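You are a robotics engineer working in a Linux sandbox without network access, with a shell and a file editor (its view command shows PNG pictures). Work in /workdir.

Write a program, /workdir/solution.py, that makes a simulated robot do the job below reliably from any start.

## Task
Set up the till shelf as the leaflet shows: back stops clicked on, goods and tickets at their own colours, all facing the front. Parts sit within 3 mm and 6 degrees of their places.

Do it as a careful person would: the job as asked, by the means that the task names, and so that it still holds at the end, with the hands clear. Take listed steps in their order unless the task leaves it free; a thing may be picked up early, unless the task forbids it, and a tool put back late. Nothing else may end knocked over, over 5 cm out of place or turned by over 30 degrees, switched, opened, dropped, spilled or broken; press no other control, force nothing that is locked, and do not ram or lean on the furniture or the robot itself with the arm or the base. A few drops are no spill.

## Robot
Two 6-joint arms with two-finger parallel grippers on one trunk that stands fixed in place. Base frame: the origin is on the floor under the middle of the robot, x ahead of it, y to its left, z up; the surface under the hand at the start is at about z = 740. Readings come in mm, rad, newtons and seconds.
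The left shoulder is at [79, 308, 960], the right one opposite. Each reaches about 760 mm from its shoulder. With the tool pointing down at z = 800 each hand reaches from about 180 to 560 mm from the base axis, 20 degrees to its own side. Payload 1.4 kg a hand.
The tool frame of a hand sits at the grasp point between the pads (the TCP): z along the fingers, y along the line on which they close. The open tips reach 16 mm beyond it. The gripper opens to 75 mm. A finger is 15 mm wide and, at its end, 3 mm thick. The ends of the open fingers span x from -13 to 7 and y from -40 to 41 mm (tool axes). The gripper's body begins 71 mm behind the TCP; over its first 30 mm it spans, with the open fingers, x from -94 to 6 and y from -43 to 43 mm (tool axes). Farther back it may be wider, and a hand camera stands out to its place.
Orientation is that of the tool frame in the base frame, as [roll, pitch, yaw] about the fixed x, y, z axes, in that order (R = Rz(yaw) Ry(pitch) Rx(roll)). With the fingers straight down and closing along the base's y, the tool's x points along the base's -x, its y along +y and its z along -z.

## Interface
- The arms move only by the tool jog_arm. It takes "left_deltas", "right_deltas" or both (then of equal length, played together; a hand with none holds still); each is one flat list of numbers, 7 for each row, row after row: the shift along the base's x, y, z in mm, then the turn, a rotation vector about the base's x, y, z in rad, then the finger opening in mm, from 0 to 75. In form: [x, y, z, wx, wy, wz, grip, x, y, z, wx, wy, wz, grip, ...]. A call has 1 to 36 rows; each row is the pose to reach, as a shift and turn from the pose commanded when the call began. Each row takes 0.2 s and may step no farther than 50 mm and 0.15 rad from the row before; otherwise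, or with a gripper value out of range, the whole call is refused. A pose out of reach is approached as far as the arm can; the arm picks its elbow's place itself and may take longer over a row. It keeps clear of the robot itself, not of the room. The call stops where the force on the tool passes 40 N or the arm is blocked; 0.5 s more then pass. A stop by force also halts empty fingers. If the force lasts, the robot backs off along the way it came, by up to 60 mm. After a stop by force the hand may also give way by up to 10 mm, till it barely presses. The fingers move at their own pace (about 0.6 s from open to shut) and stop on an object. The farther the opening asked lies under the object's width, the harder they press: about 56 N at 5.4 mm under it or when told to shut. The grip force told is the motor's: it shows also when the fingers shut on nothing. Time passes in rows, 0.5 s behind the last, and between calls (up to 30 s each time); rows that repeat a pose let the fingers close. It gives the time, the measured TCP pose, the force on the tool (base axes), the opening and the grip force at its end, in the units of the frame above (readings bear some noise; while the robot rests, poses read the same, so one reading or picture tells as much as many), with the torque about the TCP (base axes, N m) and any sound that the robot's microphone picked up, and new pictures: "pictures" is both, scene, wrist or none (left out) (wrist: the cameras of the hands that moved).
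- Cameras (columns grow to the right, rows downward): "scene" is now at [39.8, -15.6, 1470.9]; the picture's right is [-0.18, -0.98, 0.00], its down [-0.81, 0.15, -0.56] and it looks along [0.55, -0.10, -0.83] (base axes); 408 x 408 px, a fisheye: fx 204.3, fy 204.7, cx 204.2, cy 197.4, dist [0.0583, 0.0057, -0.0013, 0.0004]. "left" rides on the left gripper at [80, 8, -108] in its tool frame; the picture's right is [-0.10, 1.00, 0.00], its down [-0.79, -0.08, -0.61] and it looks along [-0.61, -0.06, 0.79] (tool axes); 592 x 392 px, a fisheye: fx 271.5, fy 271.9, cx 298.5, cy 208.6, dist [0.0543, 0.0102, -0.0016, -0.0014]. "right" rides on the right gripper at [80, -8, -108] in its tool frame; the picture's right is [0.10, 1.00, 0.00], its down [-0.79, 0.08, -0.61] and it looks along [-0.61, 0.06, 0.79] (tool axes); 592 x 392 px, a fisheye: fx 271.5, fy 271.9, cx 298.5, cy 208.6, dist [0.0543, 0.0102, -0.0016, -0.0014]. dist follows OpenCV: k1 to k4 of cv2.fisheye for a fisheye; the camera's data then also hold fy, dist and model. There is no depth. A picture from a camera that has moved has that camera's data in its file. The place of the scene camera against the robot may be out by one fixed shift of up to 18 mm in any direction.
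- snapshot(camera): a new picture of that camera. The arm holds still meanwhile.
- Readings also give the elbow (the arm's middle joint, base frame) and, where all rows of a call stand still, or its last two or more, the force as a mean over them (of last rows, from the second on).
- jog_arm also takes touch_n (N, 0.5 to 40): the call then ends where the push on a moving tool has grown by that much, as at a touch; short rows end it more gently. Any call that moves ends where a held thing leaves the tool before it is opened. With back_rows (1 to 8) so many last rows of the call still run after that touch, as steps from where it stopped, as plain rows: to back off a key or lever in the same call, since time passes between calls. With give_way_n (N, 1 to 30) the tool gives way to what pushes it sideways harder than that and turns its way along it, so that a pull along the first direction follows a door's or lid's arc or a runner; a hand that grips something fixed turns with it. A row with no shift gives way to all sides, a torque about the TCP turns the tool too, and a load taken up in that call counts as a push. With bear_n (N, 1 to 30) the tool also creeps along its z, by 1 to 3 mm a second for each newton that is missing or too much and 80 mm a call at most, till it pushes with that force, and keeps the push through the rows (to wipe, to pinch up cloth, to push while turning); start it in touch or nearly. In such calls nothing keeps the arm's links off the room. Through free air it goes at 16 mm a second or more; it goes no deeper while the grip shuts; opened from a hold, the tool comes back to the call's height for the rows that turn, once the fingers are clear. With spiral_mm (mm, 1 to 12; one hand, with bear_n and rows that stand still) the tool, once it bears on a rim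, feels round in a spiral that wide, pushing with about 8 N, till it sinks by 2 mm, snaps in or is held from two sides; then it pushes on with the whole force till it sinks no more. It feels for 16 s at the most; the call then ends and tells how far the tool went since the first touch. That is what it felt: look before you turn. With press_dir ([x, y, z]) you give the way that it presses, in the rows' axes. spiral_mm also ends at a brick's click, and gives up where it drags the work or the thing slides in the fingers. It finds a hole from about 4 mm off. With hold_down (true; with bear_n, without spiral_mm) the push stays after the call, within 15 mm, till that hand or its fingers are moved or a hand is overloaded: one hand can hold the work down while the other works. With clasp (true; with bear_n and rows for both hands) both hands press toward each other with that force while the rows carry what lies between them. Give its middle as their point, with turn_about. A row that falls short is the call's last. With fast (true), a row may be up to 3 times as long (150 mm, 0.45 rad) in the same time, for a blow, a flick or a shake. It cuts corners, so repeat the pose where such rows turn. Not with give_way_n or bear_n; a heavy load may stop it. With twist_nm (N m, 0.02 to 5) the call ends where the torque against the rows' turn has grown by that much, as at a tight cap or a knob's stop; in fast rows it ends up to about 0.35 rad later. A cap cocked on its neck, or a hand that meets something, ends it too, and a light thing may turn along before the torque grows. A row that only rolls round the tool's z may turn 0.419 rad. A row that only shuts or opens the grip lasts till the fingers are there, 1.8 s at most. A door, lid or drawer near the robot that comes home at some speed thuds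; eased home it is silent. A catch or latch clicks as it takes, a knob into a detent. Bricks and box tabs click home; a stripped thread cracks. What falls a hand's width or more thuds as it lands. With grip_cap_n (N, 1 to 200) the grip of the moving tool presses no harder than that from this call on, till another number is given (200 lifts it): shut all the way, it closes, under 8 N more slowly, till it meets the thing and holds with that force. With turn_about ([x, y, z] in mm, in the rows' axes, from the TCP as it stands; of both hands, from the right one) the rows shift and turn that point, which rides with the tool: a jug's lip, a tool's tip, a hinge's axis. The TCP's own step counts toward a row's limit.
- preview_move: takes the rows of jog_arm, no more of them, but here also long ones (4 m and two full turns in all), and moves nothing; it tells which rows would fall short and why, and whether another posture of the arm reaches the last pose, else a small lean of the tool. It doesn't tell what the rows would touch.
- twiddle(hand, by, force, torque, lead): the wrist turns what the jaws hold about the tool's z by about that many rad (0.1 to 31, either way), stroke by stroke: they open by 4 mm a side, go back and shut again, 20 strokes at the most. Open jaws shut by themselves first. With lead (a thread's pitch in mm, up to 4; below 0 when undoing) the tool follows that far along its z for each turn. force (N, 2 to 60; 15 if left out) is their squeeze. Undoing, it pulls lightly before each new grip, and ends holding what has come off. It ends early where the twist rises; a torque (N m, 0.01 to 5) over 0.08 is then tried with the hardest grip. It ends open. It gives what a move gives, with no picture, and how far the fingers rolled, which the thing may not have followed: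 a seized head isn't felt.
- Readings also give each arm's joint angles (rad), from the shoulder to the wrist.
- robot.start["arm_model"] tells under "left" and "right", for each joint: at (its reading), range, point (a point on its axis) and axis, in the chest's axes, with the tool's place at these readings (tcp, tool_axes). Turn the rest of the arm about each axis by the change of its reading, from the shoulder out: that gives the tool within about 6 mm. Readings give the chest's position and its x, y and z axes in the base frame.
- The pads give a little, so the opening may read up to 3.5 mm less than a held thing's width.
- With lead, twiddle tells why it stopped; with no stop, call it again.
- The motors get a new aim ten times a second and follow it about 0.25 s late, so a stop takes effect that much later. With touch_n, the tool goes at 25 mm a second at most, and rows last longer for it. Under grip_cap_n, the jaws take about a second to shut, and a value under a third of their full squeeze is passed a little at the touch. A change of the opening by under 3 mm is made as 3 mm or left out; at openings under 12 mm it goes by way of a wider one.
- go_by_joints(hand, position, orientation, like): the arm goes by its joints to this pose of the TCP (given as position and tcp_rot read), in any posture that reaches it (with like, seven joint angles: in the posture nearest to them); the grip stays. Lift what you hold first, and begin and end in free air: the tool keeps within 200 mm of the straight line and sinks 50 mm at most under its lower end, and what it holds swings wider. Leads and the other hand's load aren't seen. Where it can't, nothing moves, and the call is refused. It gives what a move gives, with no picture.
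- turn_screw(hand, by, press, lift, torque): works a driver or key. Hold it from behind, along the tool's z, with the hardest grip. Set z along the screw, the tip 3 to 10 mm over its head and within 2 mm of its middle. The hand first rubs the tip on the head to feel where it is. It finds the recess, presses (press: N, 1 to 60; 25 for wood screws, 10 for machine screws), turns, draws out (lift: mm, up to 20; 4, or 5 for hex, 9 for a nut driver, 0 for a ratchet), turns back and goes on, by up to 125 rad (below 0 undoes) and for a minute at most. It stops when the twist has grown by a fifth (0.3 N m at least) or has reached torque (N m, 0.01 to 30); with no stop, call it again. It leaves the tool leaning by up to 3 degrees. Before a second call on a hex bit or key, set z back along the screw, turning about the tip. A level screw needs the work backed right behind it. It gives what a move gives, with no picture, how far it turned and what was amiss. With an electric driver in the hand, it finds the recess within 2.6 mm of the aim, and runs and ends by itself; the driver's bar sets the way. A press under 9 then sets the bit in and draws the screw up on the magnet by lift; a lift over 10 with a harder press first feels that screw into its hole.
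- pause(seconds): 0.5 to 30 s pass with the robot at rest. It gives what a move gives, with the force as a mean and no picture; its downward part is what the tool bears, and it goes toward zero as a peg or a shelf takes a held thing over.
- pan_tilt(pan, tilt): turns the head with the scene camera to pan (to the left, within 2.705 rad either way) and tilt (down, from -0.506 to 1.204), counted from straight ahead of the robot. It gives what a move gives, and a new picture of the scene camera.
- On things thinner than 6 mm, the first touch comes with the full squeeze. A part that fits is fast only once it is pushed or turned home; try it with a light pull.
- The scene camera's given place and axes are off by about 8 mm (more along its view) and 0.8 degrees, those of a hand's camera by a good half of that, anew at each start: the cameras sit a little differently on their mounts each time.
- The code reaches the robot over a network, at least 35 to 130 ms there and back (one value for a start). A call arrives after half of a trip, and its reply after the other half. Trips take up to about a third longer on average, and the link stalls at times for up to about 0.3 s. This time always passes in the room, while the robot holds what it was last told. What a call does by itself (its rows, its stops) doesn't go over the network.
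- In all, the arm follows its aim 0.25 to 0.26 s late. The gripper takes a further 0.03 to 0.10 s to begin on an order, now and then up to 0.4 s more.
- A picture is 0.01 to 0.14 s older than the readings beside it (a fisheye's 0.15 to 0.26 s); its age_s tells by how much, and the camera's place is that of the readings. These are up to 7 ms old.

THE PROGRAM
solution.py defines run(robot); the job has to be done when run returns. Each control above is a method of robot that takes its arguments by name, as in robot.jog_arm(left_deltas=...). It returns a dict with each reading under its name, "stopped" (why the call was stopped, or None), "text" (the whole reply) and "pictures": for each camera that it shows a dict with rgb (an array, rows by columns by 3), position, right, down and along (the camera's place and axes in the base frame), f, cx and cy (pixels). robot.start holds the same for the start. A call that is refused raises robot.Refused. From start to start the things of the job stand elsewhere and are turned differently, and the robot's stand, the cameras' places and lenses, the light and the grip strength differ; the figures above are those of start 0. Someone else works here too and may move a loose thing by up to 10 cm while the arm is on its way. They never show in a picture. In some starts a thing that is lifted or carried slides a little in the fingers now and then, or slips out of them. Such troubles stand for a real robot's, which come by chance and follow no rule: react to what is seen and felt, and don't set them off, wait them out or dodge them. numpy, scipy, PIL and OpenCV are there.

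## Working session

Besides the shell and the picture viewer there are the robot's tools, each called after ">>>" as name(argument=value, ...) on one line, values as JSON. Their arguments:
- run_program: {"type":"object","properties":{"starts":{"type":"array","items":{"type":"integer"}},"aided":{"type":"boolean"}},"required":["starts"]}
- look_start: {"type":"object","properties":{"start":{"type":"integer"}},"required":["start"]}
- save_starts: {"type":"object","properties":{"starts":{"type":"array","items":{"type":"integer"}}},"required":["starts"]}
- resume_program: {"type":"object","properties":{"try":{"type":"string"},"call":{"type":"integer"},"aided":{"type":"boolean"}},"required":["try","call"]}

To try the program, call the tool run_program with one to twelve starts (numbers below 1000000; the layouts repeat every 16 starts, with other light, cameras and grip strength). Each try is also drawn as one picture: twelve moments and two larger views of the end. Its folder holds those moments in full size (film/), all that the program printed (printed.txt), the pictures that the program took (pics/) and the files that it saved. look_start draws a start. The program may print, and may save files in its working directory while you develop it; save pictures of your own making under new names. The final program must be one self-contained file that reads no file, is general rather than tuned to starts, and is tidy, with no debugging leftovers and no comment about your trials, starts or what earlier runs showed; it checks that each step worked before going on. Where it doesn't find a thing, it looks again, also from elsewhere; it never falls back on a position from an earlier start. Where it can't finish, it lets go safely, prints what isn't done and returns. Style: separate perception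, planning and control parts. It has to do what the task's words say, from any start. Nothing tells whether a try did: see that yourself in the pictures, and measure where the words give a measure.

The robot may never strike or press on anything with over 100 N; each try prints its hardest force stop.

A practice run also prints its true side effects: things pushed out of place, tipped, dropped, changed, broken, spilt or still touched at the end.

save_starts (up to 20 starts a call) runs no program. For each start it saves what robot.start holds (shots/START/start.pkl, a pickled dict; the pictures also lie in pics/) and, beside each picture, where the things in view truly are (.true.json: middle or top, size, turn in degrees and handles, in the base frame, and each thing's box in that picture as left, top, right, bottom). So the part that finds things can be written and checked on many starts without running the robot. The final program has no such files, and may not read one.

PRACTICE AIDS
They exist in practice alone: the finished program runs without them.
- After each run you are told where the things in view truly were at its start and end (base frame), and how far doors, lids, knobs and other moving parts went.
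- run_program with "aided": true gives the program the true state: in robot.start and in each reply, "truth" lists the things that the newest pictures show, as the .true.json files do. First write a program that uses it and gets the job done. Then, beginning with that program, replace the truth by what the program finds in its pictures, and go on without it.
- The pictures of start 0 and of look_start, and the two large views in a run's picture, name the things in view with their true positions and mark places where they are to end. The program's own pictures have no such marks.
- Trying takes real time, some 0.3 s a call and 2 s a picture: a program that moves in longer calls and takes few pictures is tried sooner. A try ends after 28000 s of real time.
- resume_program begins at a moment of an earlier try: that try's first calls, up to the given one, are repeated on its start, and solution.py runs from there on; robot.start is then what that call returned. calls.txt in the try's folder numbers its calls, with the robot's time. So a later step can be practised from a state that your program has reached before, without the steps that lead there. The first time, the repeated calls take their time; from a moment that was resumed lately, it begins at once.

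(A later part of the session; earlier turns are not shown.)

```bash
cd /workdir; cat src/g_job.py | head -520
```

```text
# ======================================================================================
# The job
# ======================================================================================

GATE_HOVER, GATE_EXCESS = 5.0, 4.0
PROBES = ((0, 0), (0, 0), (-1, 0), (1, 0), (0, 1), (0, -1))
CLICK_FORCES = (17, 21, 24, 27)
HEAD_POSES = ((0.2, 0.95), (0.55, 0.95), (-0.25, 0.95))
SWEEP_POINTS = ((560, -330), (560, -80), (560, 150), (560, 380), (500, 620))
TRIES_IN_ALL, TRIES_IN_A_ROW, TRIES_LOST_BY_IMPASSE = 80, 4, 8


def weighting(axes, leeway, way=None):
    """Weighs a twist by the leeway in a part's axes. With a way down, the miss counts where that way ends."""
    weights = np.kron(np.eye(2), axes[:3, :3].T)
    if way is not None:
        weights[:2, 2] += weights[:2, :3] @ (way + UP)
    return weights / np.reshape(leeway, (6, 1))


class Job:
    def __init__(self, robot):
        self.robot = robot
        self.arms = {side: Arm(robot, side) for side in SIGN}
        self.models = [arm.model for arm in self.arms.values()]
        self.bench, self.steps, self.goals = None, [], []
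        self.setback, self.lost, self.tries_left = None, [], TRIES_IN_ALL

    # ---- getting about

    def room(self, arm):
        return Room([thing for thing in self.bench.things if thing is not arm.load], arm.model)

    def go(self, arm, joints):
        for other in self.arms.values():
            if other is not arm:
                self.park(other)
        self.route(arm, joints)

    def route(self, arm, joints):
        vias = plan_route(arm.model, self.room(arm), arm.joints, joints, arm.balls())
        log('route', arm, vias)  # dev
        if vias is None:
            raise Setback('there is no clear route')
        arm.travel(vias)

    def park(self, arm):
        if not arm.parked:
            self.route(arm, PARKED[arm.side])
            arm.parked = True

    def withdraw(self, arm):
        """Takes the open hand straight away from what is between its fingers."""
        _, away = way_out(arm.model, self.room(arm), arm.tool(), round(arm.asked_opening))
        arm.slide([shifted(arm.tool(), STANDOFF * unit(UP - arm.tool()[:3, 2])) if away is None else away])

    def favourite(self):
        return next((arm.model for arm in self.arms.values() if not arm.parked), None)

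    # ---- looking

    def look(self, arm, focus=None):
        return self.bench.look(arm, arm.picture(), focus)

    def look_down(self, arm, point, focus=None, swing=0.0):
        self.go(arm, vantage(arm.model, point, swing=swing))
        return self.look(arm, focus)

    def scene_picture(self, pan, tilt):
        self.robot.pan_tilt(pan=pan, tilt=tilt)
        self.robot.pause(seconds=0.5)
        return Picture(self.robot.snapshot(camera='scene')['pictures']['scene'])

    def survey(self):
        """Looks over the desk with the scene camera till the shelf and all parts are found."""
        for head in HEAD_POSES:
            if self.bench and not self.bench.missing(self.goals):
                break
            picture = self.scene_picture(*head)
            if self.bench is None:
                place, score = find_shelf(picture)
                if score < 0.45:
                    continue
                self.bench = Bench(picture, place)
                self.steps = leaflet(self.bench.shelf.place)
                self.goals = sum(self.steps, [])
            self.bench.search(self.bench.scene_view(picture), self.bench.missing(self.goals))
        log('survey', self)  # dev

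    def calibrate(self, arm):
        for swing in (0.0, 0.2, -0.2):
            if not arm.model.calibrated:
                self.look_down(arm, self.bench.shelf.place[:3, 3], swing=swing)
        if not arm.model.calibrated:
            raise Impasse(f'the {arm.side} camera does not find the shelf')

    def look_at(self, point, focus=None, swing=0.0):
        """Looks down on a point with the nearer hand."""
        arm = self.arms['left' if point[1] > 0 else 'right']
        self.calibrate(arm)
        return self.look_down(arm, point, focus, swing)

    def hunting_spots(self, kind):
        """Spots where the scene camera sees a part's colour astray, then spots all over the desk."""
        for head in HEAD_POSES:
            self.clear_hands()
            yield from self.bench.scene_view(self.scene_picture(*head)).stray_spots(kind.model)
        yield from SWEEP_POINTS

    def hunt(self, kind):
        """Looks for a part that is not where it was, and may have fallen over."""
        found = kind.stands and any(self.bench.discover(self.look_at(np.r_[spot, DESK_Z]), kind, spot)
                                    for spot in self.hunting_spots(kind))
        log('hunt', kind.name, found)  # dev
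        if kind in self.lost:
            self.lost.remove(kind)
        if not found:
            raise Impasse(f'the {kind.name} is not to be found')

    def lose(self, part):
        self.bench.forget(part)
        self.lost += [part.kind] * part.kind.stands
        for goal in self.goals:
            if goal.part is part:
                goal.part = None

    # ---- taking a part

    def spare_parts(self, kinds):
        placed = [goal.part for goal in self.goals]
        return [part for part in self.bench.parts if part.kind in kinds and part not in placed]

    def choose(self, goal):
        """The part for a goal: one that is astray, or else with an eye on the goals that draw on the same parts."""
        if goal.part:
            return goal.part
        if not self.spare_parts([goal.kind]):
            self.hunt(goal.kind)
        parts = self.spare_parts([goal.kind])
        for part in parts:
            if len(parts) == 1 or part.astray() and plan_transfer(self.models, self.bench.things, part, goal):
                return part
        kinds = [other.kind for step in self.steps if goal in step for other in step]
        pending = [other for other in self.goals if other.kind in kinds and not other.part and other is not goal]
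        spare = [part for part in self.spare_parts(kinds) if not part.astray()]
        return choose_part(self.models, self.bench.things, spare, [goal] + pending)[1] or parts[0]

    def approach(self, part, goal):
        """Brings a hand close to a part, with the part in sight."""
        seen, swings, transfer = False, [0.3, -0.3], None
        for _ in range(8):
            still_fits = seen and transfer and distance_between(part.place, transfer.origin) < 20
            transfer = (plan_transfer(self.models, self.bench.things, part, goal, self.favourite())
                        or (transfer if still_fits else None))
            if transfer is None:
                if not swings:
                    raise Impasse(f'the {part.name} cannot be taken and brought there')
                self.look_at(part.middle(), part, swings.pop())
                continue
            log('plan', transfer)  # dev
            arm = self.arms[transfer.arm.side]
            if not arm.model.calibrated:
                self.calibrate(arm)
                continue
            if seen and distance_between(arm.tool(), transfer.standoff) < 45:
                return arm, transfer
            arm.asked_opening = part.kind.opening
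            self.go(arm, arm.model.reach(transfer.standoff)[0])
            seen = self.look(arm, part).shows(part)
            if not seen and not self.look_down(arm, part.middle(), part).shows(part):
                self.lose(part)
                raise Setback(f'the {part.name} is not where it was')
        raise Setback(f'the {part.name} cannot be approached')

    def pick(self, arm, transfer):
        part = transfer.part
        weights = weighting(part.place, (2 if part.kind.stands else 0.8, 2, 2, 2 * DEG, 5 * DEG, 2 * DEG))
        arm.slide([transfer.standoff] * (distance_between(arm.tool(), transfer.standoff) > 15)
                  + [part.place @ transfer.grasp])
        self.look(arm, part)
        if distance_between(arm.tool(), part.place @ transfer.grasp) > 35:
            raise Setback(f'the {part.name} has been moved')
        arm.settle(part.place @ transfer.grasp, (0, 0, 0), weights, 4)
        if np.abs(arm.miss(part.place @ transfer.grasp, (0, 0, 0), weights)).max() > 5:
            raise Setback(f'the fingers do not come round the {part.name}')
        arm.take(part)
        part.times_missed = 0
        for goal in self.goals:
            if goal.part is part:
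                goal.part = None
                return self.lift(arm, goal)
        arm.slide([shifted(arm.tool(), LIFT * UP)])

    # ---- setting a part down

    def lift(self, arm, goal):
        """Takes the held part straight up out of a goal."""
        arm.weight = arm.load.kind.weight
        rise = goal.hover[2] - goal.offset_of(arm.load)[2]
        if rise > 5:
            arm.slide([shifted(arm.tool(), rise * UP)])

    def watch(self, arm):
        """Looks at the held part, which turns in the fingers if it is pushed onto a rim."""
        grip = arm.grip
        self.look(arm)
        if norm(difference(arm.grip, grip)[3:]) > 4 * DEG:
            raise Setback(f'the {arm.load.name} has turned in the fingers')

    def line_up(self, arm, passage, leeway):
        """Brings the held part to where a plunge takes it through a passage."""
        way = arm.plunge_way(passage[:3, 3])
        weights = weighting(passage, np.insert(leeway, 2, 3.0), way)
        height = GATE_HOVER + abs(passage[2, 0]) * arm.load.model.high[0, 0]
        for attempt in range(4):
            tool = shifted(passage, -height * way) @ inverse(arm.grip)
            if np.abs(arm.model.exactly(tool) - arm.joints).max() > 0.06:
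                arm.slide([tool])
            if not arm.settle(tool, arm.grip[:3, 3], weights) and attempt > 0:
                return
            self.watch(arm)

    def pass_gate(self, arm, goal, gate, scatter):
        """Takes the held part through a gate. If it sticks, tries again to the sides, as far out as the scatter."""
        part = arm.load
        for probe in scatter * np.array(PROBES):
            if not can_place(arm.model, self.room(arm), goal, arm.grip):
                raise Setback(f'the {part.name} has slid too far in the fingers')
            self.line_up(arm, goal.at(gate.offset + np.r_[gate.leeway[:2] * probe, 0], gate.pitch), gate.leeway)
            log('offset', 'lined', goal, part)  # dev
            for shake in (False, True, True):
                arm.plunge(part.place[:3, 3], gate.left(part.kind, goal.offset_of(part)) + GATE_EXCESS, shake)
                log('offset', 'plunged', goal, part)  # dev
                self.watch(arm)
                log('offset', 'seen', goal, part)  # dev
                offset = goal.offset_of(part)
                aside = (np.abs(offset[:2] - gate.offset[:2]) - gate.leeway[:2]).max()
                if gate.left(part.kind, offset) < gate.slack:
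                    if gate is goal.gates[-1] and aside > 2:
                        raise Setback(f'the {part.name} has gone down beside its place')
                    return
                if aside > 1.2:
                    break
        raise Setback(f'the {part.name} does not go in')

    def seat(self, arm, goal):
        """Brings a part that is through its gates to the bottom, and pushes it home."""
        part = arm.load
        if goal.offset_of(part)[2] > 2 or part.kind is DIVIDER_KIND:
            arm.slide([goal.seat @ inverse(arm.grip)], 6)
        if goal.clicks:
            for force in CLICK_FORCES:
                arm.press(force)
                if arm.heard_click:
                    return
            raise Setback(f'the {part.name} does not click on')
        if goal.push:
            arm.press(goal.push)
        self.look(arm)
        log('offset', 'seated', goal, part)  # dev
        offset = goal.offset_of(part)
        if goal in self.goals and (norm(offset[:2]) > 3 or offset[2] > 7):
            raise Setback(f'the {part.name} does not sit right')

    def hover(self, arm, goal):
        self.go(arm, arm.model.reach(goal.at(goal.hover, goal.gates[0].pitch) @ inverse(arm.grip))[0])
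        self.look(arm)

    def lower(self, arm, goal):
        """Takes the held part to a goal and down into it."""
        for scatter in (1, 2, 3):
            try:
                self.hover(arm, goal)
                if goal in self.goals and goal.kind is GOODS_KINDS[BLUE]:
                    goal.gates[0].offset[1] = mouth(goal, [other.part for other in self.steps[0]])
                    log('mouth', goal.gates[0].offset, [_truth(other.part) for other in self.steps[0]])  # dev
                for gate in goal.gates:
                    self.pass_gate(arm, goal, gate, scatter)
                return self.seat(arm, goal)
            except Setback as setback:
                log('RETRY', setback)  # dev
                if not arm.holds():
                    raise
                if goal.clicks and arm.heard_click:
                    return
                self.lift(arm, goal)
                if scatter == 3 or not can_place(arm.model, self.room(arm), goal, arm.grip):
                    raise setback

    def let_down(self, arm):
        """Lowers the held part onto whatever is under it, and lets it go."""
        part = arm.load
        tools = [shifted(arm.tool(), -drop * UP) for drop in range(0, 400, 2)]
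        arm.slide([tools[np.argmax(self.room(arm).clearance(tools, arm.balls()) < 0.5)]])
        arm.let_go(part.kind.release)
        part.set_loose()
        self.withdraw(arm)

    def put(self, arm, goal):
        """Sets the held part into a goal, lets it go, and checks that it stays there. A part that slips out right
        over its goal is looked for in it."""
        part = arm.load
        if lies(goal.place):
            self.hover(arm, goal)
            return self.let_down(arm)
        try:
            self.lower(arm, goal)
        except Setback as setback:
            if arm.holds() or goal not in self.goals or norm(goal.offset_of(part)[:2]) > 12:
                raise
            print(f'{goal.name}: {setback}')
        arm.let_go(part.kind.release)
        goal.part, goal.done = part, goal.clicks and arm.heard_click
        part.place = goal.settled(part)
        part.expect(part.kind.play, part.place)
        self.withdraw(arm)
        goal.viewpoint = arm, arm.joints
        if goal in self.goals:
            return self.check(goal)
        if part.kind.stands:
            part.set_loose()
        self.look(arm, part)
        if not part.kind.stands:
            part.expect(SPREAD_RACKED, part.place)

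    def check(self, goal):
        """Looks at a part from where the hand left it, and in doubt from above."""
        part, (arm, joints) = goal.part, goal.viewpoint
        if arm.joints is not joints:
            self.go(arm, joints)
        seen = self.look(arm, part).shows(part)
        log('offset', 'left', goal, part)  # dev
        if not goal.clicks and (not seen or part.kind.stands and not goal.met_by(part)):
            seen = self.look_down(arm, part.place[:3, 3], part).shows(part)
            log('offset', 'again', goal, part)  # dev
        if not goal.clicks:
            goal.done = seen and goal.met_by(part)
        if not goal.done:
            if part.kind in TICKET_KINDS.values():
                goal.lean_against(part)
            raise Setback(f'the {part.name} has not stayed in its place')
        part.expect(part.kind.play, goal.settled(part))

    def check_tickets(self, step):
        """A ticket that is let go a little off the upright sinks slowly to one side of its pocket."""
        tickets = [goal for goal in step if goal.kind in TICKET_KINDS.values()]
        if tickets:
            self.robot.pause(seconds=30)
        for goal in tickets[::-1]:
            self.check(goal)

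    # ---- the whole

    def set_aside(self, arm):
        """Puts the held part back in its rack or on the desk. Failing that, lets it down where it is."""
        part = arm.load
        for rest in itertools.islice(plan_rests(arm.model, self.bench.things, part, arm.grip), 2):
            try:
                return self.put(arm, rest)
            except Setback:
                if not arm.holds():
                    raise
        self.let_down(arm)
        self.lose(part)

    def recover(self):
        """Frees the hands, takes them out of the way, and looks for what has been lost."""
        for arm in self.arms.values():
            if arm.holds():
                self.set_aside(arm)
            elif arm.load:
                self.lose(arm.load)
                arm.let_go(arm.load.kind.opening)
                self.withdraw(arm)
            elif self.room(arm).clearance([arm.tool()], arm.balls())[0] < 20:
                self.withdraw(arm)
            if arm.command_in_doubt:
                self.park(arm)
                arm.jump(PARKED[arm.side])
        while self.lost:
            self.hunt(self.lost[-1])

    def attempt(self, name, step, *arguments):
        """Does a step, after making good the last setback. Tells whether that went well."""
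        try:
            if self.setback or self.lost:
                self.recover()
            self.setback = None
            step(*arguments)
        except (Setback, self.robot.Refused) as setback:
            log('SETBACK', setback)  # dev
            print(f'{name}: {setback}')
            self.setback = setback
        return self.setback is None

    def carry(self, goal):
        part = self.choose(goal)
        if part.astray():
            self.look_at(part.middle(), part)
        elif any(other.astray() and other.overlaps(goal) for other in self.bench.parts):
            raise Impasse('a fallen part lies in the way')
        arm, transfer = self.approach(part, goal)
        self.pick(arm, transfer)
        self.put(arm, transfer.goal)

    def clear_hands(self):
        for arm in self.arms.values():
            self.park(arm)

    def work_on(self, goal):
        for _ in range(TRIES_IN_A_ROW):
            if goal.done or self.tries_left <= 0:
                return
            self.tries_left -= 1
            self.attempt(goal.name, self.carry, goal)
            if isinstance(self.setback, (Impasse, self.robot.Refused)):
                self.tries_left -= TRIES_LOST_BY_IMPASSE
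                return

    def work(self):
        """Works on the first step of the leaflet that is not done, till all are done or the tries are used up."""
        while self.tries_left > 0:
            step = next((step for step in self.steps if not all(goal.done for goal in step)), None)
            step = next(filter(lambda s: not all(g.done for g in s), ([g for g in s if not skipped(g)] for s in self.steps)), None)  # dev
            if step is None:
                return
            for goal in step:
                self.work_on(goal)
            if all(goal.done for goal in step):
                self.attempt('second look', self.check_tickets, step)

    def do(self):
        for arm in self.arms.values():
            arm.jump(PARKED[arm.side])
            arm.parked = True
        self.survey()
        if self.bench is None:
            return print('Nothing is done: the shelf was not found.')
        self.lost = self.bench.missing(self.goals)
        self.work()
        for _ in range(3):
            if self.attempt('clearing the hands', self.clear_hands):
                break
        undone = [goal.name for goal in self.goals if not goal.done]
        undone = [goal.name for goal in self.goals if not goal.done and not skipped(goal)]  # dev
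        print('Not done: ' + ', '.join(undone) if undone else 'The shelf is set up.')


def run(robot):
    Job(robot).do()
```

```bash
cd /workdir; cat src/c_vision2.py src/c_vision3.py
```

```text
DESK_AREA = np.array([[240.0, -620.0], [800.0, 800.0]])
FARTHEST_X, SEEK_RADIUS, HUNT_RADIUS = 750.0, 160.0, 300.0
SUPPORT_NEEDED, SUPPORT_TO_LOCK, POINTS_NEEDED, MERIT_NEEDED = 0.4, 0.48, 22, 1.45


def level_shifts(radius):
    steps = np.linspace(-radius, radius, 11)
    return grid(steps, steps, [0])


class Thing:
    """A model at a place. A fit may take it from its anchor, or else from its last place, by its spread
    about its pivot. A thing that is fixed has no spread."""

    def __init__(self, name, model, place, spread=None):
        self.name, self.model, self.place, self.spread = name, model, place, spread
        self.anchor, self.pivot = None, pose()


class View:
    """Fits a camera and things to one picture. Riders are things that move with the camera."""

    def __init__(self, picture, camera, doubt, things, riders=(), fitted=None):
        self.picture, self.camera, self.riders = picture, camera, list(riders)
        self.things, self.fitted = list(things) + self.riders, fitted
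        self.expected, self.doubt, self.doubt_left = camera, doubt, doubt
        self.support, self.count = {}, {}

    def scene(self):
        return [(thing.model, thing.place) for thing in self.things]

    def outline(self, thing, spacing=3.5):
        """A mark counts only on a held part, where no other edge comes near it."""
        outline = Outline(self.picture, self.camera, self.scene(), self.things.index(thing), spacing)
        outline.keep(~outline.marked | (thing in self.riders))
        return outline

    def colour_fit(self, thing):
        """How well the colours of the thing's faces fit the picture, from 0 to 1."""
        corners = self.picture.project(apply(inverse(self.camera) @ thing.place, thing.model.points))
        pixels = grid(*np.linspace(corners.min(0), corners.max(0), 22).T)
        pixels = pixels[self.picture.shows(pixels)]
        _, owner, _, colour = cast(self.scene(), self.camera, self.picture.rays(pixels))
        own = owner == self.things.index(thing)
        return self.picture.chance_at(pixels[own], colour[own]).sum() / (own.sum() + 3)

    def coloured_outline(self, thing, spacing):
        outline = self.outline(thing, spacing)
        outline.keep(outline.before != outline.behind)
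        return outline

    def traced(self):
        return [thing for thing in self.fitted or self.things if len(thing.model.edges)]

    def shows(self, thing):
        return self.count.get(thing, 0) >= POINTS_NEEDED and self.support[thing] >= SUPPORT_NEEDED

    def merit(self, thing):
        return self.support.get(thing, 0) + self.colour_fit(thing)

    def lacks(self, thing):
        return self.count.get(thing, 0) >= POINTS_NEEDED and self.support[thing] < SUPPORT_NEEDED

    def move_camera(self, camera):
        for rider in self.riders:
            rider.place = camera @ inverse(self.camera) @ rider.place
            if rider.anchor is not None:
                rider.anchor = camera @ inverse(self.camera) @ rider.anchor
        self.camera = camera

    def likely_cameras(self, reach):
        """The camera, turned by each of the few shifts of the picture, up to reach pixels, that fit best."""
        steps = np.arange(-reach, reach + 1, 3.0)
        shifts, scores, seen = grid(steps, steps), 0, [np.empty((0, 2))]
        for thing in self.traced():
            if thing not in self.riders:
                outline = self.coloured_outline(thing, 7)
                pixels, normals = outline.seen(self.picture, inverse(self.camera) @ thing.place)
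                scores = scores + outline.agreement(self.picture, pixels + shifts[:, None], normals, 3.5).sum(1)
                seen.append(pixels)
        pixels, cameras = np.vstack(seen), []
        while len(cameras) < 7 and len(pixels) > 10:
            shift = shifts[np.argmax(scores)]
            scores[np.linalg.norm(shifts - shift, axis=1) < 14] = -np.inf
            correction = Rotation.align_vectors(self.picture.rays(pixels), self.picture.rays(pixels + shift))[0]
            cameras.append(self.camera @ pose(rotation=correction.as_matrix()))
        return cameras

    def lock_on(self, thing):
        """Moves a camera that may be far off to where it shows a fixed thing best, and tells whether it does so."""
        cameras, fits = self.likely_cameras(84), [(0.0, self.camera)]
        self.fitted = [thing]
        for camera in cameras:
            self.move_camera(camera)
            self.refine((14, 12, 12, 10, 8, 6, 4, 3, 2, 1.5))
            if self.shows(thing):
                fits.append((self.support[thing], self.camera))
        support, camera = max(fits, key=lambda fit: fit[0])
        self.fitted = None
        self.move_camera(camera)
        return support > SUPPORT_TO_LOCK

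    def rank_places(self, thing, places, shifts):
        """Each of these places with its best shift, as (outline's score, place), the best fit first."""
        to_camera, results = inverse(self.camera), []
        pixel = norm(apply(places[0], thing.model.centre) - self.camera[:3, 3]) / self.picture.focal[0]
        gaps = {max(1.5, gap / pixel) for gap in (1.2, 3.5)}
        for thing.place in places:
            outline = self.coloured_outline(thing, 2 if pixel > 2 else 4)
            _, normals = outline.seen(self.picture, to_camera @ thing.place)
            pixels = self.picture.project(apply(to_camera, apply(thing.place, outline.points) + shifts[:, None]))
            scores = sum(outline.agreement(self.picture, pixels, normals, gap).sum(1) for gap in gaps)
            score = scores.max() / len(gaps) / (len(normals) + 12)
            thing.place = shifted(thing.place, shifts[scores.argmax()])
            results.append((score + self.colour_fit(thing), score, thing.place))
        return [result[1:] for result in sorted(results, key=lambda result: -result[0])]

    def try_places(self, thing, places, shifts):
        """Puts the thing at the best of these places, and gives its outline's score."""
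        score, thing.place = self.rank_places(thing, places, shifts)[0]
        return score

    def try_standing(self, thing, spot, radius, yaws):
        return self.try_places(thing, standing(spot, yaws), level_shifts(radius))

    def fallen_places(self, part, spot, rise):
        """The best few ways for a part to lie over a spot, so far above the desk: flat, or with an end propped up."""
        sight = self.camera[:3, 3] - np.r_[spot, DESK_Z + 30]
        raised = np.r_[spot, 0] + rise * sight / sight[2]
        flat = self.rank_places(part, [shifted(place, raised) for place in part.kind.fallen], level_shifts(35))
        places = [shifted(lying(part.model, turn(slope * np.cross(place[:3, 2], UP)) @ place[:3, :3],
                                apply(place, part.model.centre)[:2]), rise * UP)
                  for _, place in flat[:10] for slope in np.array([0, 13, 26, 40, -15, -30]) * DEG]
        return [place for _, place in self.rank_places(part, places, level_shifts(22))[:4]]

    def place_roughly(self, thing, radius, yaws):
        """Moves a standing thing to the best fit near its place, if there is a fair one."""
        place = thing.place
        if self.try_standing(thing, place[:2, 3], radius, yaws) < 0.3:
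            thing.place = place

    def likely_spots(self, thing, count=4):
        """Free spots on the desk where the picture has the thing's colour."""
        spots = grid(*(np.arange(low, high, 8.0) for low, high in DESK_AREA.T))
        for other in self.things:
            if other is not thing and other not in self.riders:
                inside = apply(inverse(other.place), np.c_[spots, np.full(len(spots), DESK_Z + 10)])
                near = np.flatnonzero(np.linalg.norm(inside - other.model.centre, axis=1) < other.model.radius + 20)
                spots = np.delete(spots, near[other.model.distance(inside[near]) < 14], 0)
        half = thing.model.high[0] - thing.model.low[0]
        core = grid([-0.2 * half[0], 0.2 * half[0]], [-0.22 * half[1], 0.22 * half[1]],
                    np.linspace(0.1, 0.92, 5) * half[2])
        pixels = self.picture.project(apply(inverse(self.camera), np.c_[spots, np.full(len(spots), DESK_Z)][:, None]
                                            + core))
        inside = self.picture.shows(pixels, 0)
        own, white = ((self.picture.chance_at(pixels, colour) * inside).mean(1)
                      for colour in (thing.model.colours[0], PALE))
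        scores = own + 0.7 * np.minimum(white, own) * (PALE in thing.model.colours)
        found = []
        while len(found) < count and scores.max() > 0.25:
            found.append(spots[scores.argmax()])
            scores[np.linalg.norm(spots - found[-1], axis=1) < 35] = 0
        return found

    def stray_spots(self, model, count=3):
        """Spots on the desk under patches of a model's colour that none of the things accounts for."""
        spots = grid(*(np.arange(low, high, 6.0) for low, high in DESK_AREA.T), [DESK_Z + 30])
        pixels = self.picture.project(apply(inverse(self.camera), spots))
        chosen = np.flatnonzero(self.picture.shows(pixels) & (self.picture.chance_at(pixels, model.colours[0]) > 0.6))
        for shift in grid([-2, 2], [-2, 2]):
            colours = cast(self.scene(), self.camera, self.picture.rays(pixels[chosen] + shift))[3]
            chosen = chosen[~np.isin(colours, (model.colours[0], SLATE))]
        spots, found = spots[chosen[:2000], :2], []
        while len(found) < count and len(spots):
            near = np.linalg.norm(spots[:, None] - spots, axis=2) < 65
            patch = near[near.sum(1).argmax()]
            if patch.sum() < 12:
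                break
            found.append(spots[patch].mean(0))
            spots = spots[~patch]
        return [spot for spot in found if spot[0] < FARTHEST_X]

    def find_standing(self, part, yaws):
        """Searches the desk for a part, and gives the score."""
        best, best_place = 0.0, part.place
        for spot in self.likely_spots(part, 6):
            score = self.try_standing(part, spot, 20, yaws)
            if score > best and not any(part.overlaps(thing) for thing in self.things if thing is not part):
                best, best_place = score, part.place
        part.place = best_place
        return best

    def refine(self, reaches):
        """Fits the camera and all places at once. What the picture does not bear out stays where it was."""
        frame = lambda thing: self.camera if thing in self.riders else np.eye(4)
        before = {thing: inverse(frame(thing)) @ thing.place for thing in self.traced()}
        for index, reach in enumerate(reaches):
            if index in (0, len(reaches) // 2):
                outlines = {thing: self.outline(thing) for thing in before}
                outlines = {thing: outline for thing, outline in outlines.items() if len(outline.points) > 3}
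            matches = {thing: outline.match(self.picture, inverse(self.camera) @ thing.place, reach)
                       for thing, outline in outlines.items()}
            for _ in range(2):
                priors = {thing: frame(thing) @ before[thing] if thing.anchor is None else thing.anchor
                          for thing in outlines}
                misses = self._step(outlines, matches, priors, max(0.5, reach / 3))
        self.support, self.count = {}, {}
        for thing, outline in outlines.items():
            coloured = (outline.before != outline.behind) & outline.clean
            self.count[thing] = int(coloured.sum())
            self.support[thing] = float(np.sum((np.abs(misses[thing]) < 1) * np.minimum(2 * matches[thing][2], 1)
                                               * coloured) / max(coloured.sum(), 1))
            if not self.shows(thing):
                thing.place = frame(thing) @ before[thing]

    def _step(self, outlines, matches, priors, softness):
        free = [thing for thing in outlines if thing.spread is not None]
        columns = {thing: np.arange(6) + 6 * (i + 1) for i, thing in enumerate(free)}
        normal, pull, misses = np.zeros((6 * len(free) + 6,) * 2), np.zeros(6 * len(free) + 6), {}
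        normal[:6, :6] = np.linalg.inv(self.doubt)
        pull[:6] = normal[:6, :6] @ difference(self.expected, self.camera)
        for thing in free:
            axes = np.kron(np.eye(2), (thing.place @ thing.pivot)[:3, :3] if thing in self.riders else np.eye(3))
            firmness = axes / thing.spread ** 2 @ axes.T
            normal[np.ix_(columns[thing], columns[thing])] = firmness
            pull[columns[thing]] = firmness @ difference(priors[thing] @ thing.pivot, thing.place @ thing.pivot)
        for thing, outline in outlines.items():
            normals, found, trust = matches[thing]
            points = apply(thing.place, outline.points)
            pixels, rates = pixel_rates(self.picture, apply(inverse(self.camera), points), normals)
            rates = rates @ self.camera[:3, :3].T
            misses[thing] = np.sum((found - pixels) * normals, 1)
            weights = trust / (1 + (misses[thing] / softness) ** 2) / (1 + outline.crowd / 15) / softness
            slopes = -np.c_[rates, np.cross(points - self.camera[:3, 3], rates)] * (thing not in self.riders)
            used = np.arange(6)
            if thing in columns:
                slopes = np.c_[slopes, rates, np.cross(points - (thing.place @ thing.pivot)[:3, 3], rates)]
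                used = np.r_[used, columns[thing]]
            normal[np.ix_(used, used)] += slopes.T @ (slopes * weights[:, None])
            pull[used] += slopes.T @ (weights * misses[thing])
        covariance = np.linalg.inv(normal)
        change = covariance @ pull
        for thing in free:
            thing.place = nudged(thing.place @ thing.pivot, change[columns[thing]]) @ inverse(thing.pivot)
        self.move_camera(nudged(self.camera, change[:6]))
        self.doubt_left = covariance[:6, :6]
        return misses


def find_shelf(picture):
    """The rough place of the shelf, by its three stripes, and how well they fit."""
    points = np.vstack([grid(np.linspace(-62, 62, 5), [y - 16, y + 16], [FLOOR_Z]) for y in LANE_Y.values()])
    colours = np.repeat(list(LANE_Y), 10)
    spots = grid(*(np.arange(low, high, 8.0) for low, high in DESK_AREA.T), [DESK_Z])
    best, best_place = 0.0, None
    for yaw in np.arange(-40, 41, 10) * DEG:
        seen = apply(inverse(picture.reported), spots[:, None] + points @ turn((0, 0, yaw)).T)
        scores = picture.chance_at(picture.project(seen), colours).mean(1)
        if scores.max() > best:
            best, best_place = scores.max(), upright(*spots[scores > scores.max() - 0.04].mean(0), yaw)
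    return best_place, best


def nominal_mount(side):
    """The hand camera's pose in the tool's frame, and its doubt."""
    sign = 1 if side == 'left' else -1
    u, _, v = np.linalg.svd(np.c_[[-0.10 * sign, 1, 0], [-0.79, -0.08 * sign, -0.61], [-0.61, -0.06 * sign, 0.79]])
    doubt = np.eye(6) * (0.45 * DEG) ** 2
    doubt[:3, :3] = u @ v @ np.diag([3.0, 3.0, 7.0]) ** 2 @ (u @ v).T
    return pose((80, 8 * sign, -108), u @ v), doubt


def measure_mount(picture, side, opening):
    """The hand camera's true pose in the tool's frame, from the outlines of the fingers."""
    fingers = Thing('fingers', Model([Solid(shape, DARK) for shape in finger_shapes(opening)]), pose())
    body = Thing('hand', Model([Solid(block((-94, 12), (-75, 75), (-110, -50)), MASKED, traced=False)]), pose())
    view = View(picture, *nominal_mount(side), [fingers, body])
    view.refine((22, 16, 12, 8))
    view.refine((6, 4, 3, 2, 1.5, 1.5))
    return view.camera
class Part(Thing):
    """A thing to be put on the shelf. Its hold is the point where it is held, with y from finger to finger."""

    def __init__(self, kind, place, spread):
        super().__init__(kind.name, kind.model, place)
        self.kind, self.home, self.hold, self.times_missed = kind, place, pose(kind.hold), 0
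        self.expect(spread)

    def expect(self, spread, anchor=None):
        """Sets how the part may move from now on. It turns about its hold, about its middle if it has fallen,
        or else about its foot, half way down a slot."""
        self.spread, self.anchor = spread, anchor
        if spread is SPREAD_HELD or spread is SPREAD_SLIPPED:
            self.pivot = self.hold
        else:
            self.pivot = pose(self.model.centre if spread is SPREAD_FALLEN else 5 * UP)

    def set_loose(self):
        self.expect(SPREAD_FALLEN if lies(self.place) else SPREAD_STANDING)

    def loose(self):
        return any(self.spread is spread for spread in (SPREAD_GUESSED, SPREAD_STANDING, SPREAD_FALLEN))

    def astray(self):
        """Whether it lies, or stands turned away."""
        return lies(self.place) or abs(yaw_of(self.place)) > 55 * DEG

    def middle(self):
        return apply(self.place, self.model.centre)

    def overlaps(self, other):
        core = self.model.centre + 0.7 * (self.kind.skin[:, :3] - self.model.centre)
        return other.model.distance(apply(inverse(other.place) @ self.place, core)).min() < 0

    def steady_among(self, others):
        """Whether its middle lies over the points where it touches the desk or the other things."""
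        points = apply(self.place, self.kind.skin[:, :3])
        gaps = [other.model.distance(apply(inverse(other.place), points)) for other in others]
        touching = points[np.min([points[:, 2] - DESK_Z, *gaps], 0) < 8]
        spans = (touching - self.middle())[:, :2] @ [np.cos(ALL_YAWS), np.sin(ALL_YAWS)]
        return spans.max(0, initial=-np.inf).min() > -8


@functools.lru_cache(maxsize=None)
def hand_mask(opening):
    shapes = finger_shapes(opening, 1.2) + [block((-94, 12), (-75, 75), (-110, -50))]
    return Model([Solid(shape, MASKED, traced=False) for shape in shapes])


class Bench:
    """What is known of the shelf and the parts. All places count from the shelf as it was first seen."""

    def __init__(self, picture, place):
        self.shelf = Thing('shelf', SHELF, place, np.array([30, 30, 0.05, 1e-4, 1e-4, 0.2]))
        view = View(picture, picture.reported, np.diag([1, 1, 8, 0.6 * DEG, 0.6 * DEG, 0.3 * DEG]) ** 2, [self.shelf])
        view.refine((4, 3, 2, 2, 1.5, 1.5))
        self.shelf.spread, place = None, self.shelf.place
        self.scene_error = inverse(picture.reported) @ view.camera
        self.parts = [Part(DIVIDER_KIND, place @ pose((0, y, RACK_Z)), SPREAD_RACKED) for y in DIVIDER_RACK_Y]
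        slots = [place @ pose((x, TICKET_RACK_Y, RACK_Z)) for x in TICKET_RACK_X]
        face = grid([-1.5], np.linspace(-20, 20, 9), [32, 36, 40])
        seen = [picture.project(apply(inverse(view.camera) @ slot, face)) for slot in slots]
        colours = max(itertools.permutations(TICKET_KINDS),
                      key=lambda order: sum(picture.chance_at(*pair).sum() for pair in zip(seen, order)))
        self.parts += [Part(TICKET_KINDS[colour], slot, SPREAD_RACKED) for colour, slot in zip(colours, slots)]
        self.things = [self.shelf, Thing('racks', RACKS, place)] + self.parts
        for part in self.parts:
            part.expect(SPREAD_RACKED, part.place)

    def add(self, part):
        self.parts.append(part)
        self.things.append(part)

    def forget(self, part):
        """Gives up what was known of a part's place. One that needs a rack is looked for there, a few times over."""
        part.times_missed += 1
        if part.kind.stands or part.times_missed > 4:
            self.parts.remove(part)
            self.things.remove(part)
        else:
            part.place = part.home
            part.expect(SPREAD_ADRIFT, part.home)

    def discover(self, view, kind, spot):
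        """Looks around a spot for one more part of this kind, and tells whether there is one."""
        part = Part(kind, pose(), SPREAD_GUESSED)
        found = self.locate(view, part, spot, HUNT_RADIUS)
        if found:
            self.add(part)
        return found

    def missing(self, goals):
        kinds = [goal.kind for goal in goals]
        for part in self.parts:
            kinds.remove(part.kind)
        return kinds

    def scene_view(self, picture):
        doubt = np.diag([1, 1, 1, 0.3 * DEG, 0.3 * DEG, 0.3 * DEG]) ** 2
        view = View(picture, picture.reported @ self.scene_error, doubt, [self.shelf])
        view.refine((3, 2, 1.5, 1.5))
        view.things = list(self.things)
        return view

    def search(self, view, kinds):
        """Looks over the desk for parts of these kinds, and adds those that it finds."""
        found = []
        for kind in sorted(kinds, key=lambda kind: -kind.model.high[:, 2].max()):
            part = Part(kind, pose(), SPREAD_GUESSED)
            view.things.append(part)
            if view.find_standing(part, np.array([-30, 0, 30]) * DEG) > 0.2:
                found.append(part)
            else:
                view.things.remove(part)
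        for part in found:
            score = view.try_standing(part, part.place[:2, 3], 8, np.arange(-45, 46, 15) * DEG)
            if score > 0.27 and not any(part.overlaps(thing) for thing in self.things):
                self.add(part)

    def rises(self, spot):
        """How far above the desk a part may lie that has fallen near a spot."""
        x, y, _ = apply(inverse(self.shelf.place), np.r_[spot, DESK_Z])
        return (0, FLOOR_Z, 50, FLOOR_Z + DIVIDER_HEIGHT) if abs(x) < 150 and -150 < y < 330 else (0,)

    def locate(self, view, part, near, radius):
        """Puts a part at its best fit among all ways to stand or lie near a spot, and tells whether it has one.
        It is more likely to stand, and less likely to lean on something unknown."""
        others = [thing for thing in self.things if thing not in view.riders and thing is not part]
        rest = View(view.picture, view.camera, view.doubt_left, others, view.riders)
        trial = View(view.picture, view.camera, view.doubt_left, others + [part], view.riders, [part])
        wanted = lambda spot: norm(spot - near[:2]) < radius
        guesses = [(place, SPREAD_GUESSED) for spot in filter(wanted, rest.likely_spots(part))
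                   for _, place in trial.rank_places(part, standing(spot, ALL_YAWS), level_shifts(20))[:3]]
        guesses += [(place, SPREAD_FALLEN) for spot in filter(wanted, rest.stray_spots(part.model))
                    for rise in self.rises(spot) for place in trial.fallen_places(part, spot, rise)]
        fits = []
        for part.place, spread in guesses:
            part.expect(spread)
            trial.refine((10, 10, 8, 8, 6, 6, 6, 4, 4, 3, 2, 1.5))
            if (trial.shows(part) and lies(part.place) == (spread is SPREAD_FALLEN)
                    and not any(part.overlaps(thing) for thing in others)):
                odds = 0.3 if spread is SPREAD_GUESSED else 0 if part.steady_among(others) else -0.25
                fits.append((trial.merit(part) + odds, part.place))
            log('located', part, part.middle(), trial)  # dev
            trial.move_camera(view.camera)
        fits = [fit for fit in fits if fit[0] > MERIT_NEEDED]
        if fits:
            part.place = max(fits, key=lambda fit: fit[0])[1]
            part.set_loose()
        return bool(fits)

    def seek(self, view, part):
        """Searches around a part's place for a better fit, and tells whether there is one."""
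        place, spread, anchor = part.place, part.spread, part.anchor
        merit, loose, middle, lay = view.merit(part), part.loose(), part.middle(), lies(place)
        others = [thing for thing in view.things if thing not in view.riders]
        placed = any(view.shows(thing) for thing in others if thing is not part)
        trial = View(view.picture, view.camera, view.doubt_left if placed else view.doubt, others, view.riders, [part])
        strained, found = False, True
        if part in view.riders:
            hold = place @ part.hold
            strained = np.abs(difference(inverse(anchor @ part.hold) @ hold, pose()) / spread).max() > 2.5
            steps = np.arange(-14, 15, 2.0)
            places = [hold @ pose(rotation=turn((0, angle, 0))) @ inverse(part.hold)
                      for angle in np.arange(-30, 31, 6) * DEG]
            if not view.shows(part) or not strained:
                trial.try_places(part, places, grid(steps, [0], steps) @ hold[:3, :3].T)
            part.expect(SPREAD_SLIPPED)
        elif not loose:
            trial.try_places(part, [place], grid(np.arange(-6, 7, 2), np.arange(-6, 7, 1), np.arange(-12, 13, 2)))
            part.expect(SPREAD_ADRIFT)
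        elif not part.astray() and (trial.try_standing(part, place[:2, 3], 15, np.arange(-60, 61, 12) * DEG) >= 0.4
                                    or view.shows(part)):
            part.expect(SPREAD_GUESSED)
        else:
            found = self.locate(view, part, middle, SEEK_RADIUS)
        trial.refine((6, 4, 3, 2, 1.5))
        gain_needed = -0.03 if strained else 0.2 if loose and lay else 0.1
        gain_needed += 0 if loose else 0.01 * lean_of(inverse(place) @ part.place) / DEG
        better = found and trial.shows(part) and trial.merit(part) > merit + gain_needed
        log('sought', part, place, view, trial, better)  # dev
        if not better:
            trial.move_camera(view.camera)
            part.place = place
            part.expect(spread, anchor)
        elif loose:
            part.set_loose()
        else:
            part.expect(spread, part.place if part in view.riders else None)
        view.camera = trial.camera
        return better

    def look(self, arm, picture, focus=None):
        """Fits a hand camera's picture, and updates the arm's model, its grip and the places of the parts.
        A divider is seen end-on, where many places fit alike, so it is not sought without need."""
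        camera, doubt, _ = arm.model.camera(arm.joints)
        riders = [Thing('hand', hand_mask(round(arm.opening)), arm.tool())]
        if arm.load:
            arm.load.expect(SPREAD_HELD, arm.tool() @ arm.first_grip)
            riders.append(arm.load)
        sights = {thing: apply(inverse(camera) @ thing.place, thing.model.centre) for thing in self.things}
        things = [thing for thing, sight in sights.items() if thing is not arm.load and norm(sight) < 620
                  and sight[2] + thing.model.radius > 0.4 * norm(sight)]
        near = sorted((part for part in self.parts if part in things and norm(sights[part]) < 420),
                      key=lambda part: norm(sights[part]))
        view = View(picture, camera, doubt, things, riders)
        if not arm.model.calibrated and not view.lock_on(self.shelf):
            log('look', arm, view, camera, focus)  # dev
            return view
        for part in near:
            if part.spread is SPREAD_GUESSED:
                view.place_roughly(part, 14, np.arange(-48, 49, 12) * DEG)
        view.refine((8, 6, 4, 3, 2, 1.5))
        doubtful = [part for part in near if part is focus and part.kind is not DIVIDER_KIND
                    or part.loose() and view.count.get(part, 0) > 60 and view.support[part] < 0.2]
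        doubtful += [part for part in riders[1:] if part.kind is not DIVIDER_KIND or view.lacks(part)]
        if [part for part in doubtful if self.seek(view, part)]:
            view.refine((4, 3, 2, 1.5))
        log('look', arm, view, camera, focus)  # dev
        if any(view.shows(thing) for thing in things):
            arm.model.learn(arm.joints, view)
            arm.model.calibrated = True
        if arm.load:
            to_tool = arm.model.mount @ inverse(view.camera)
            arm.grip, arm.first_grip = to_tool @ arm.load.place, to_tool @ arm.load.anchor
        for part in near:
            if part.spread is SPREAD_GUESSED and view.shows(part):
                part.expect(SPREAD_STANDING)
        return view
```

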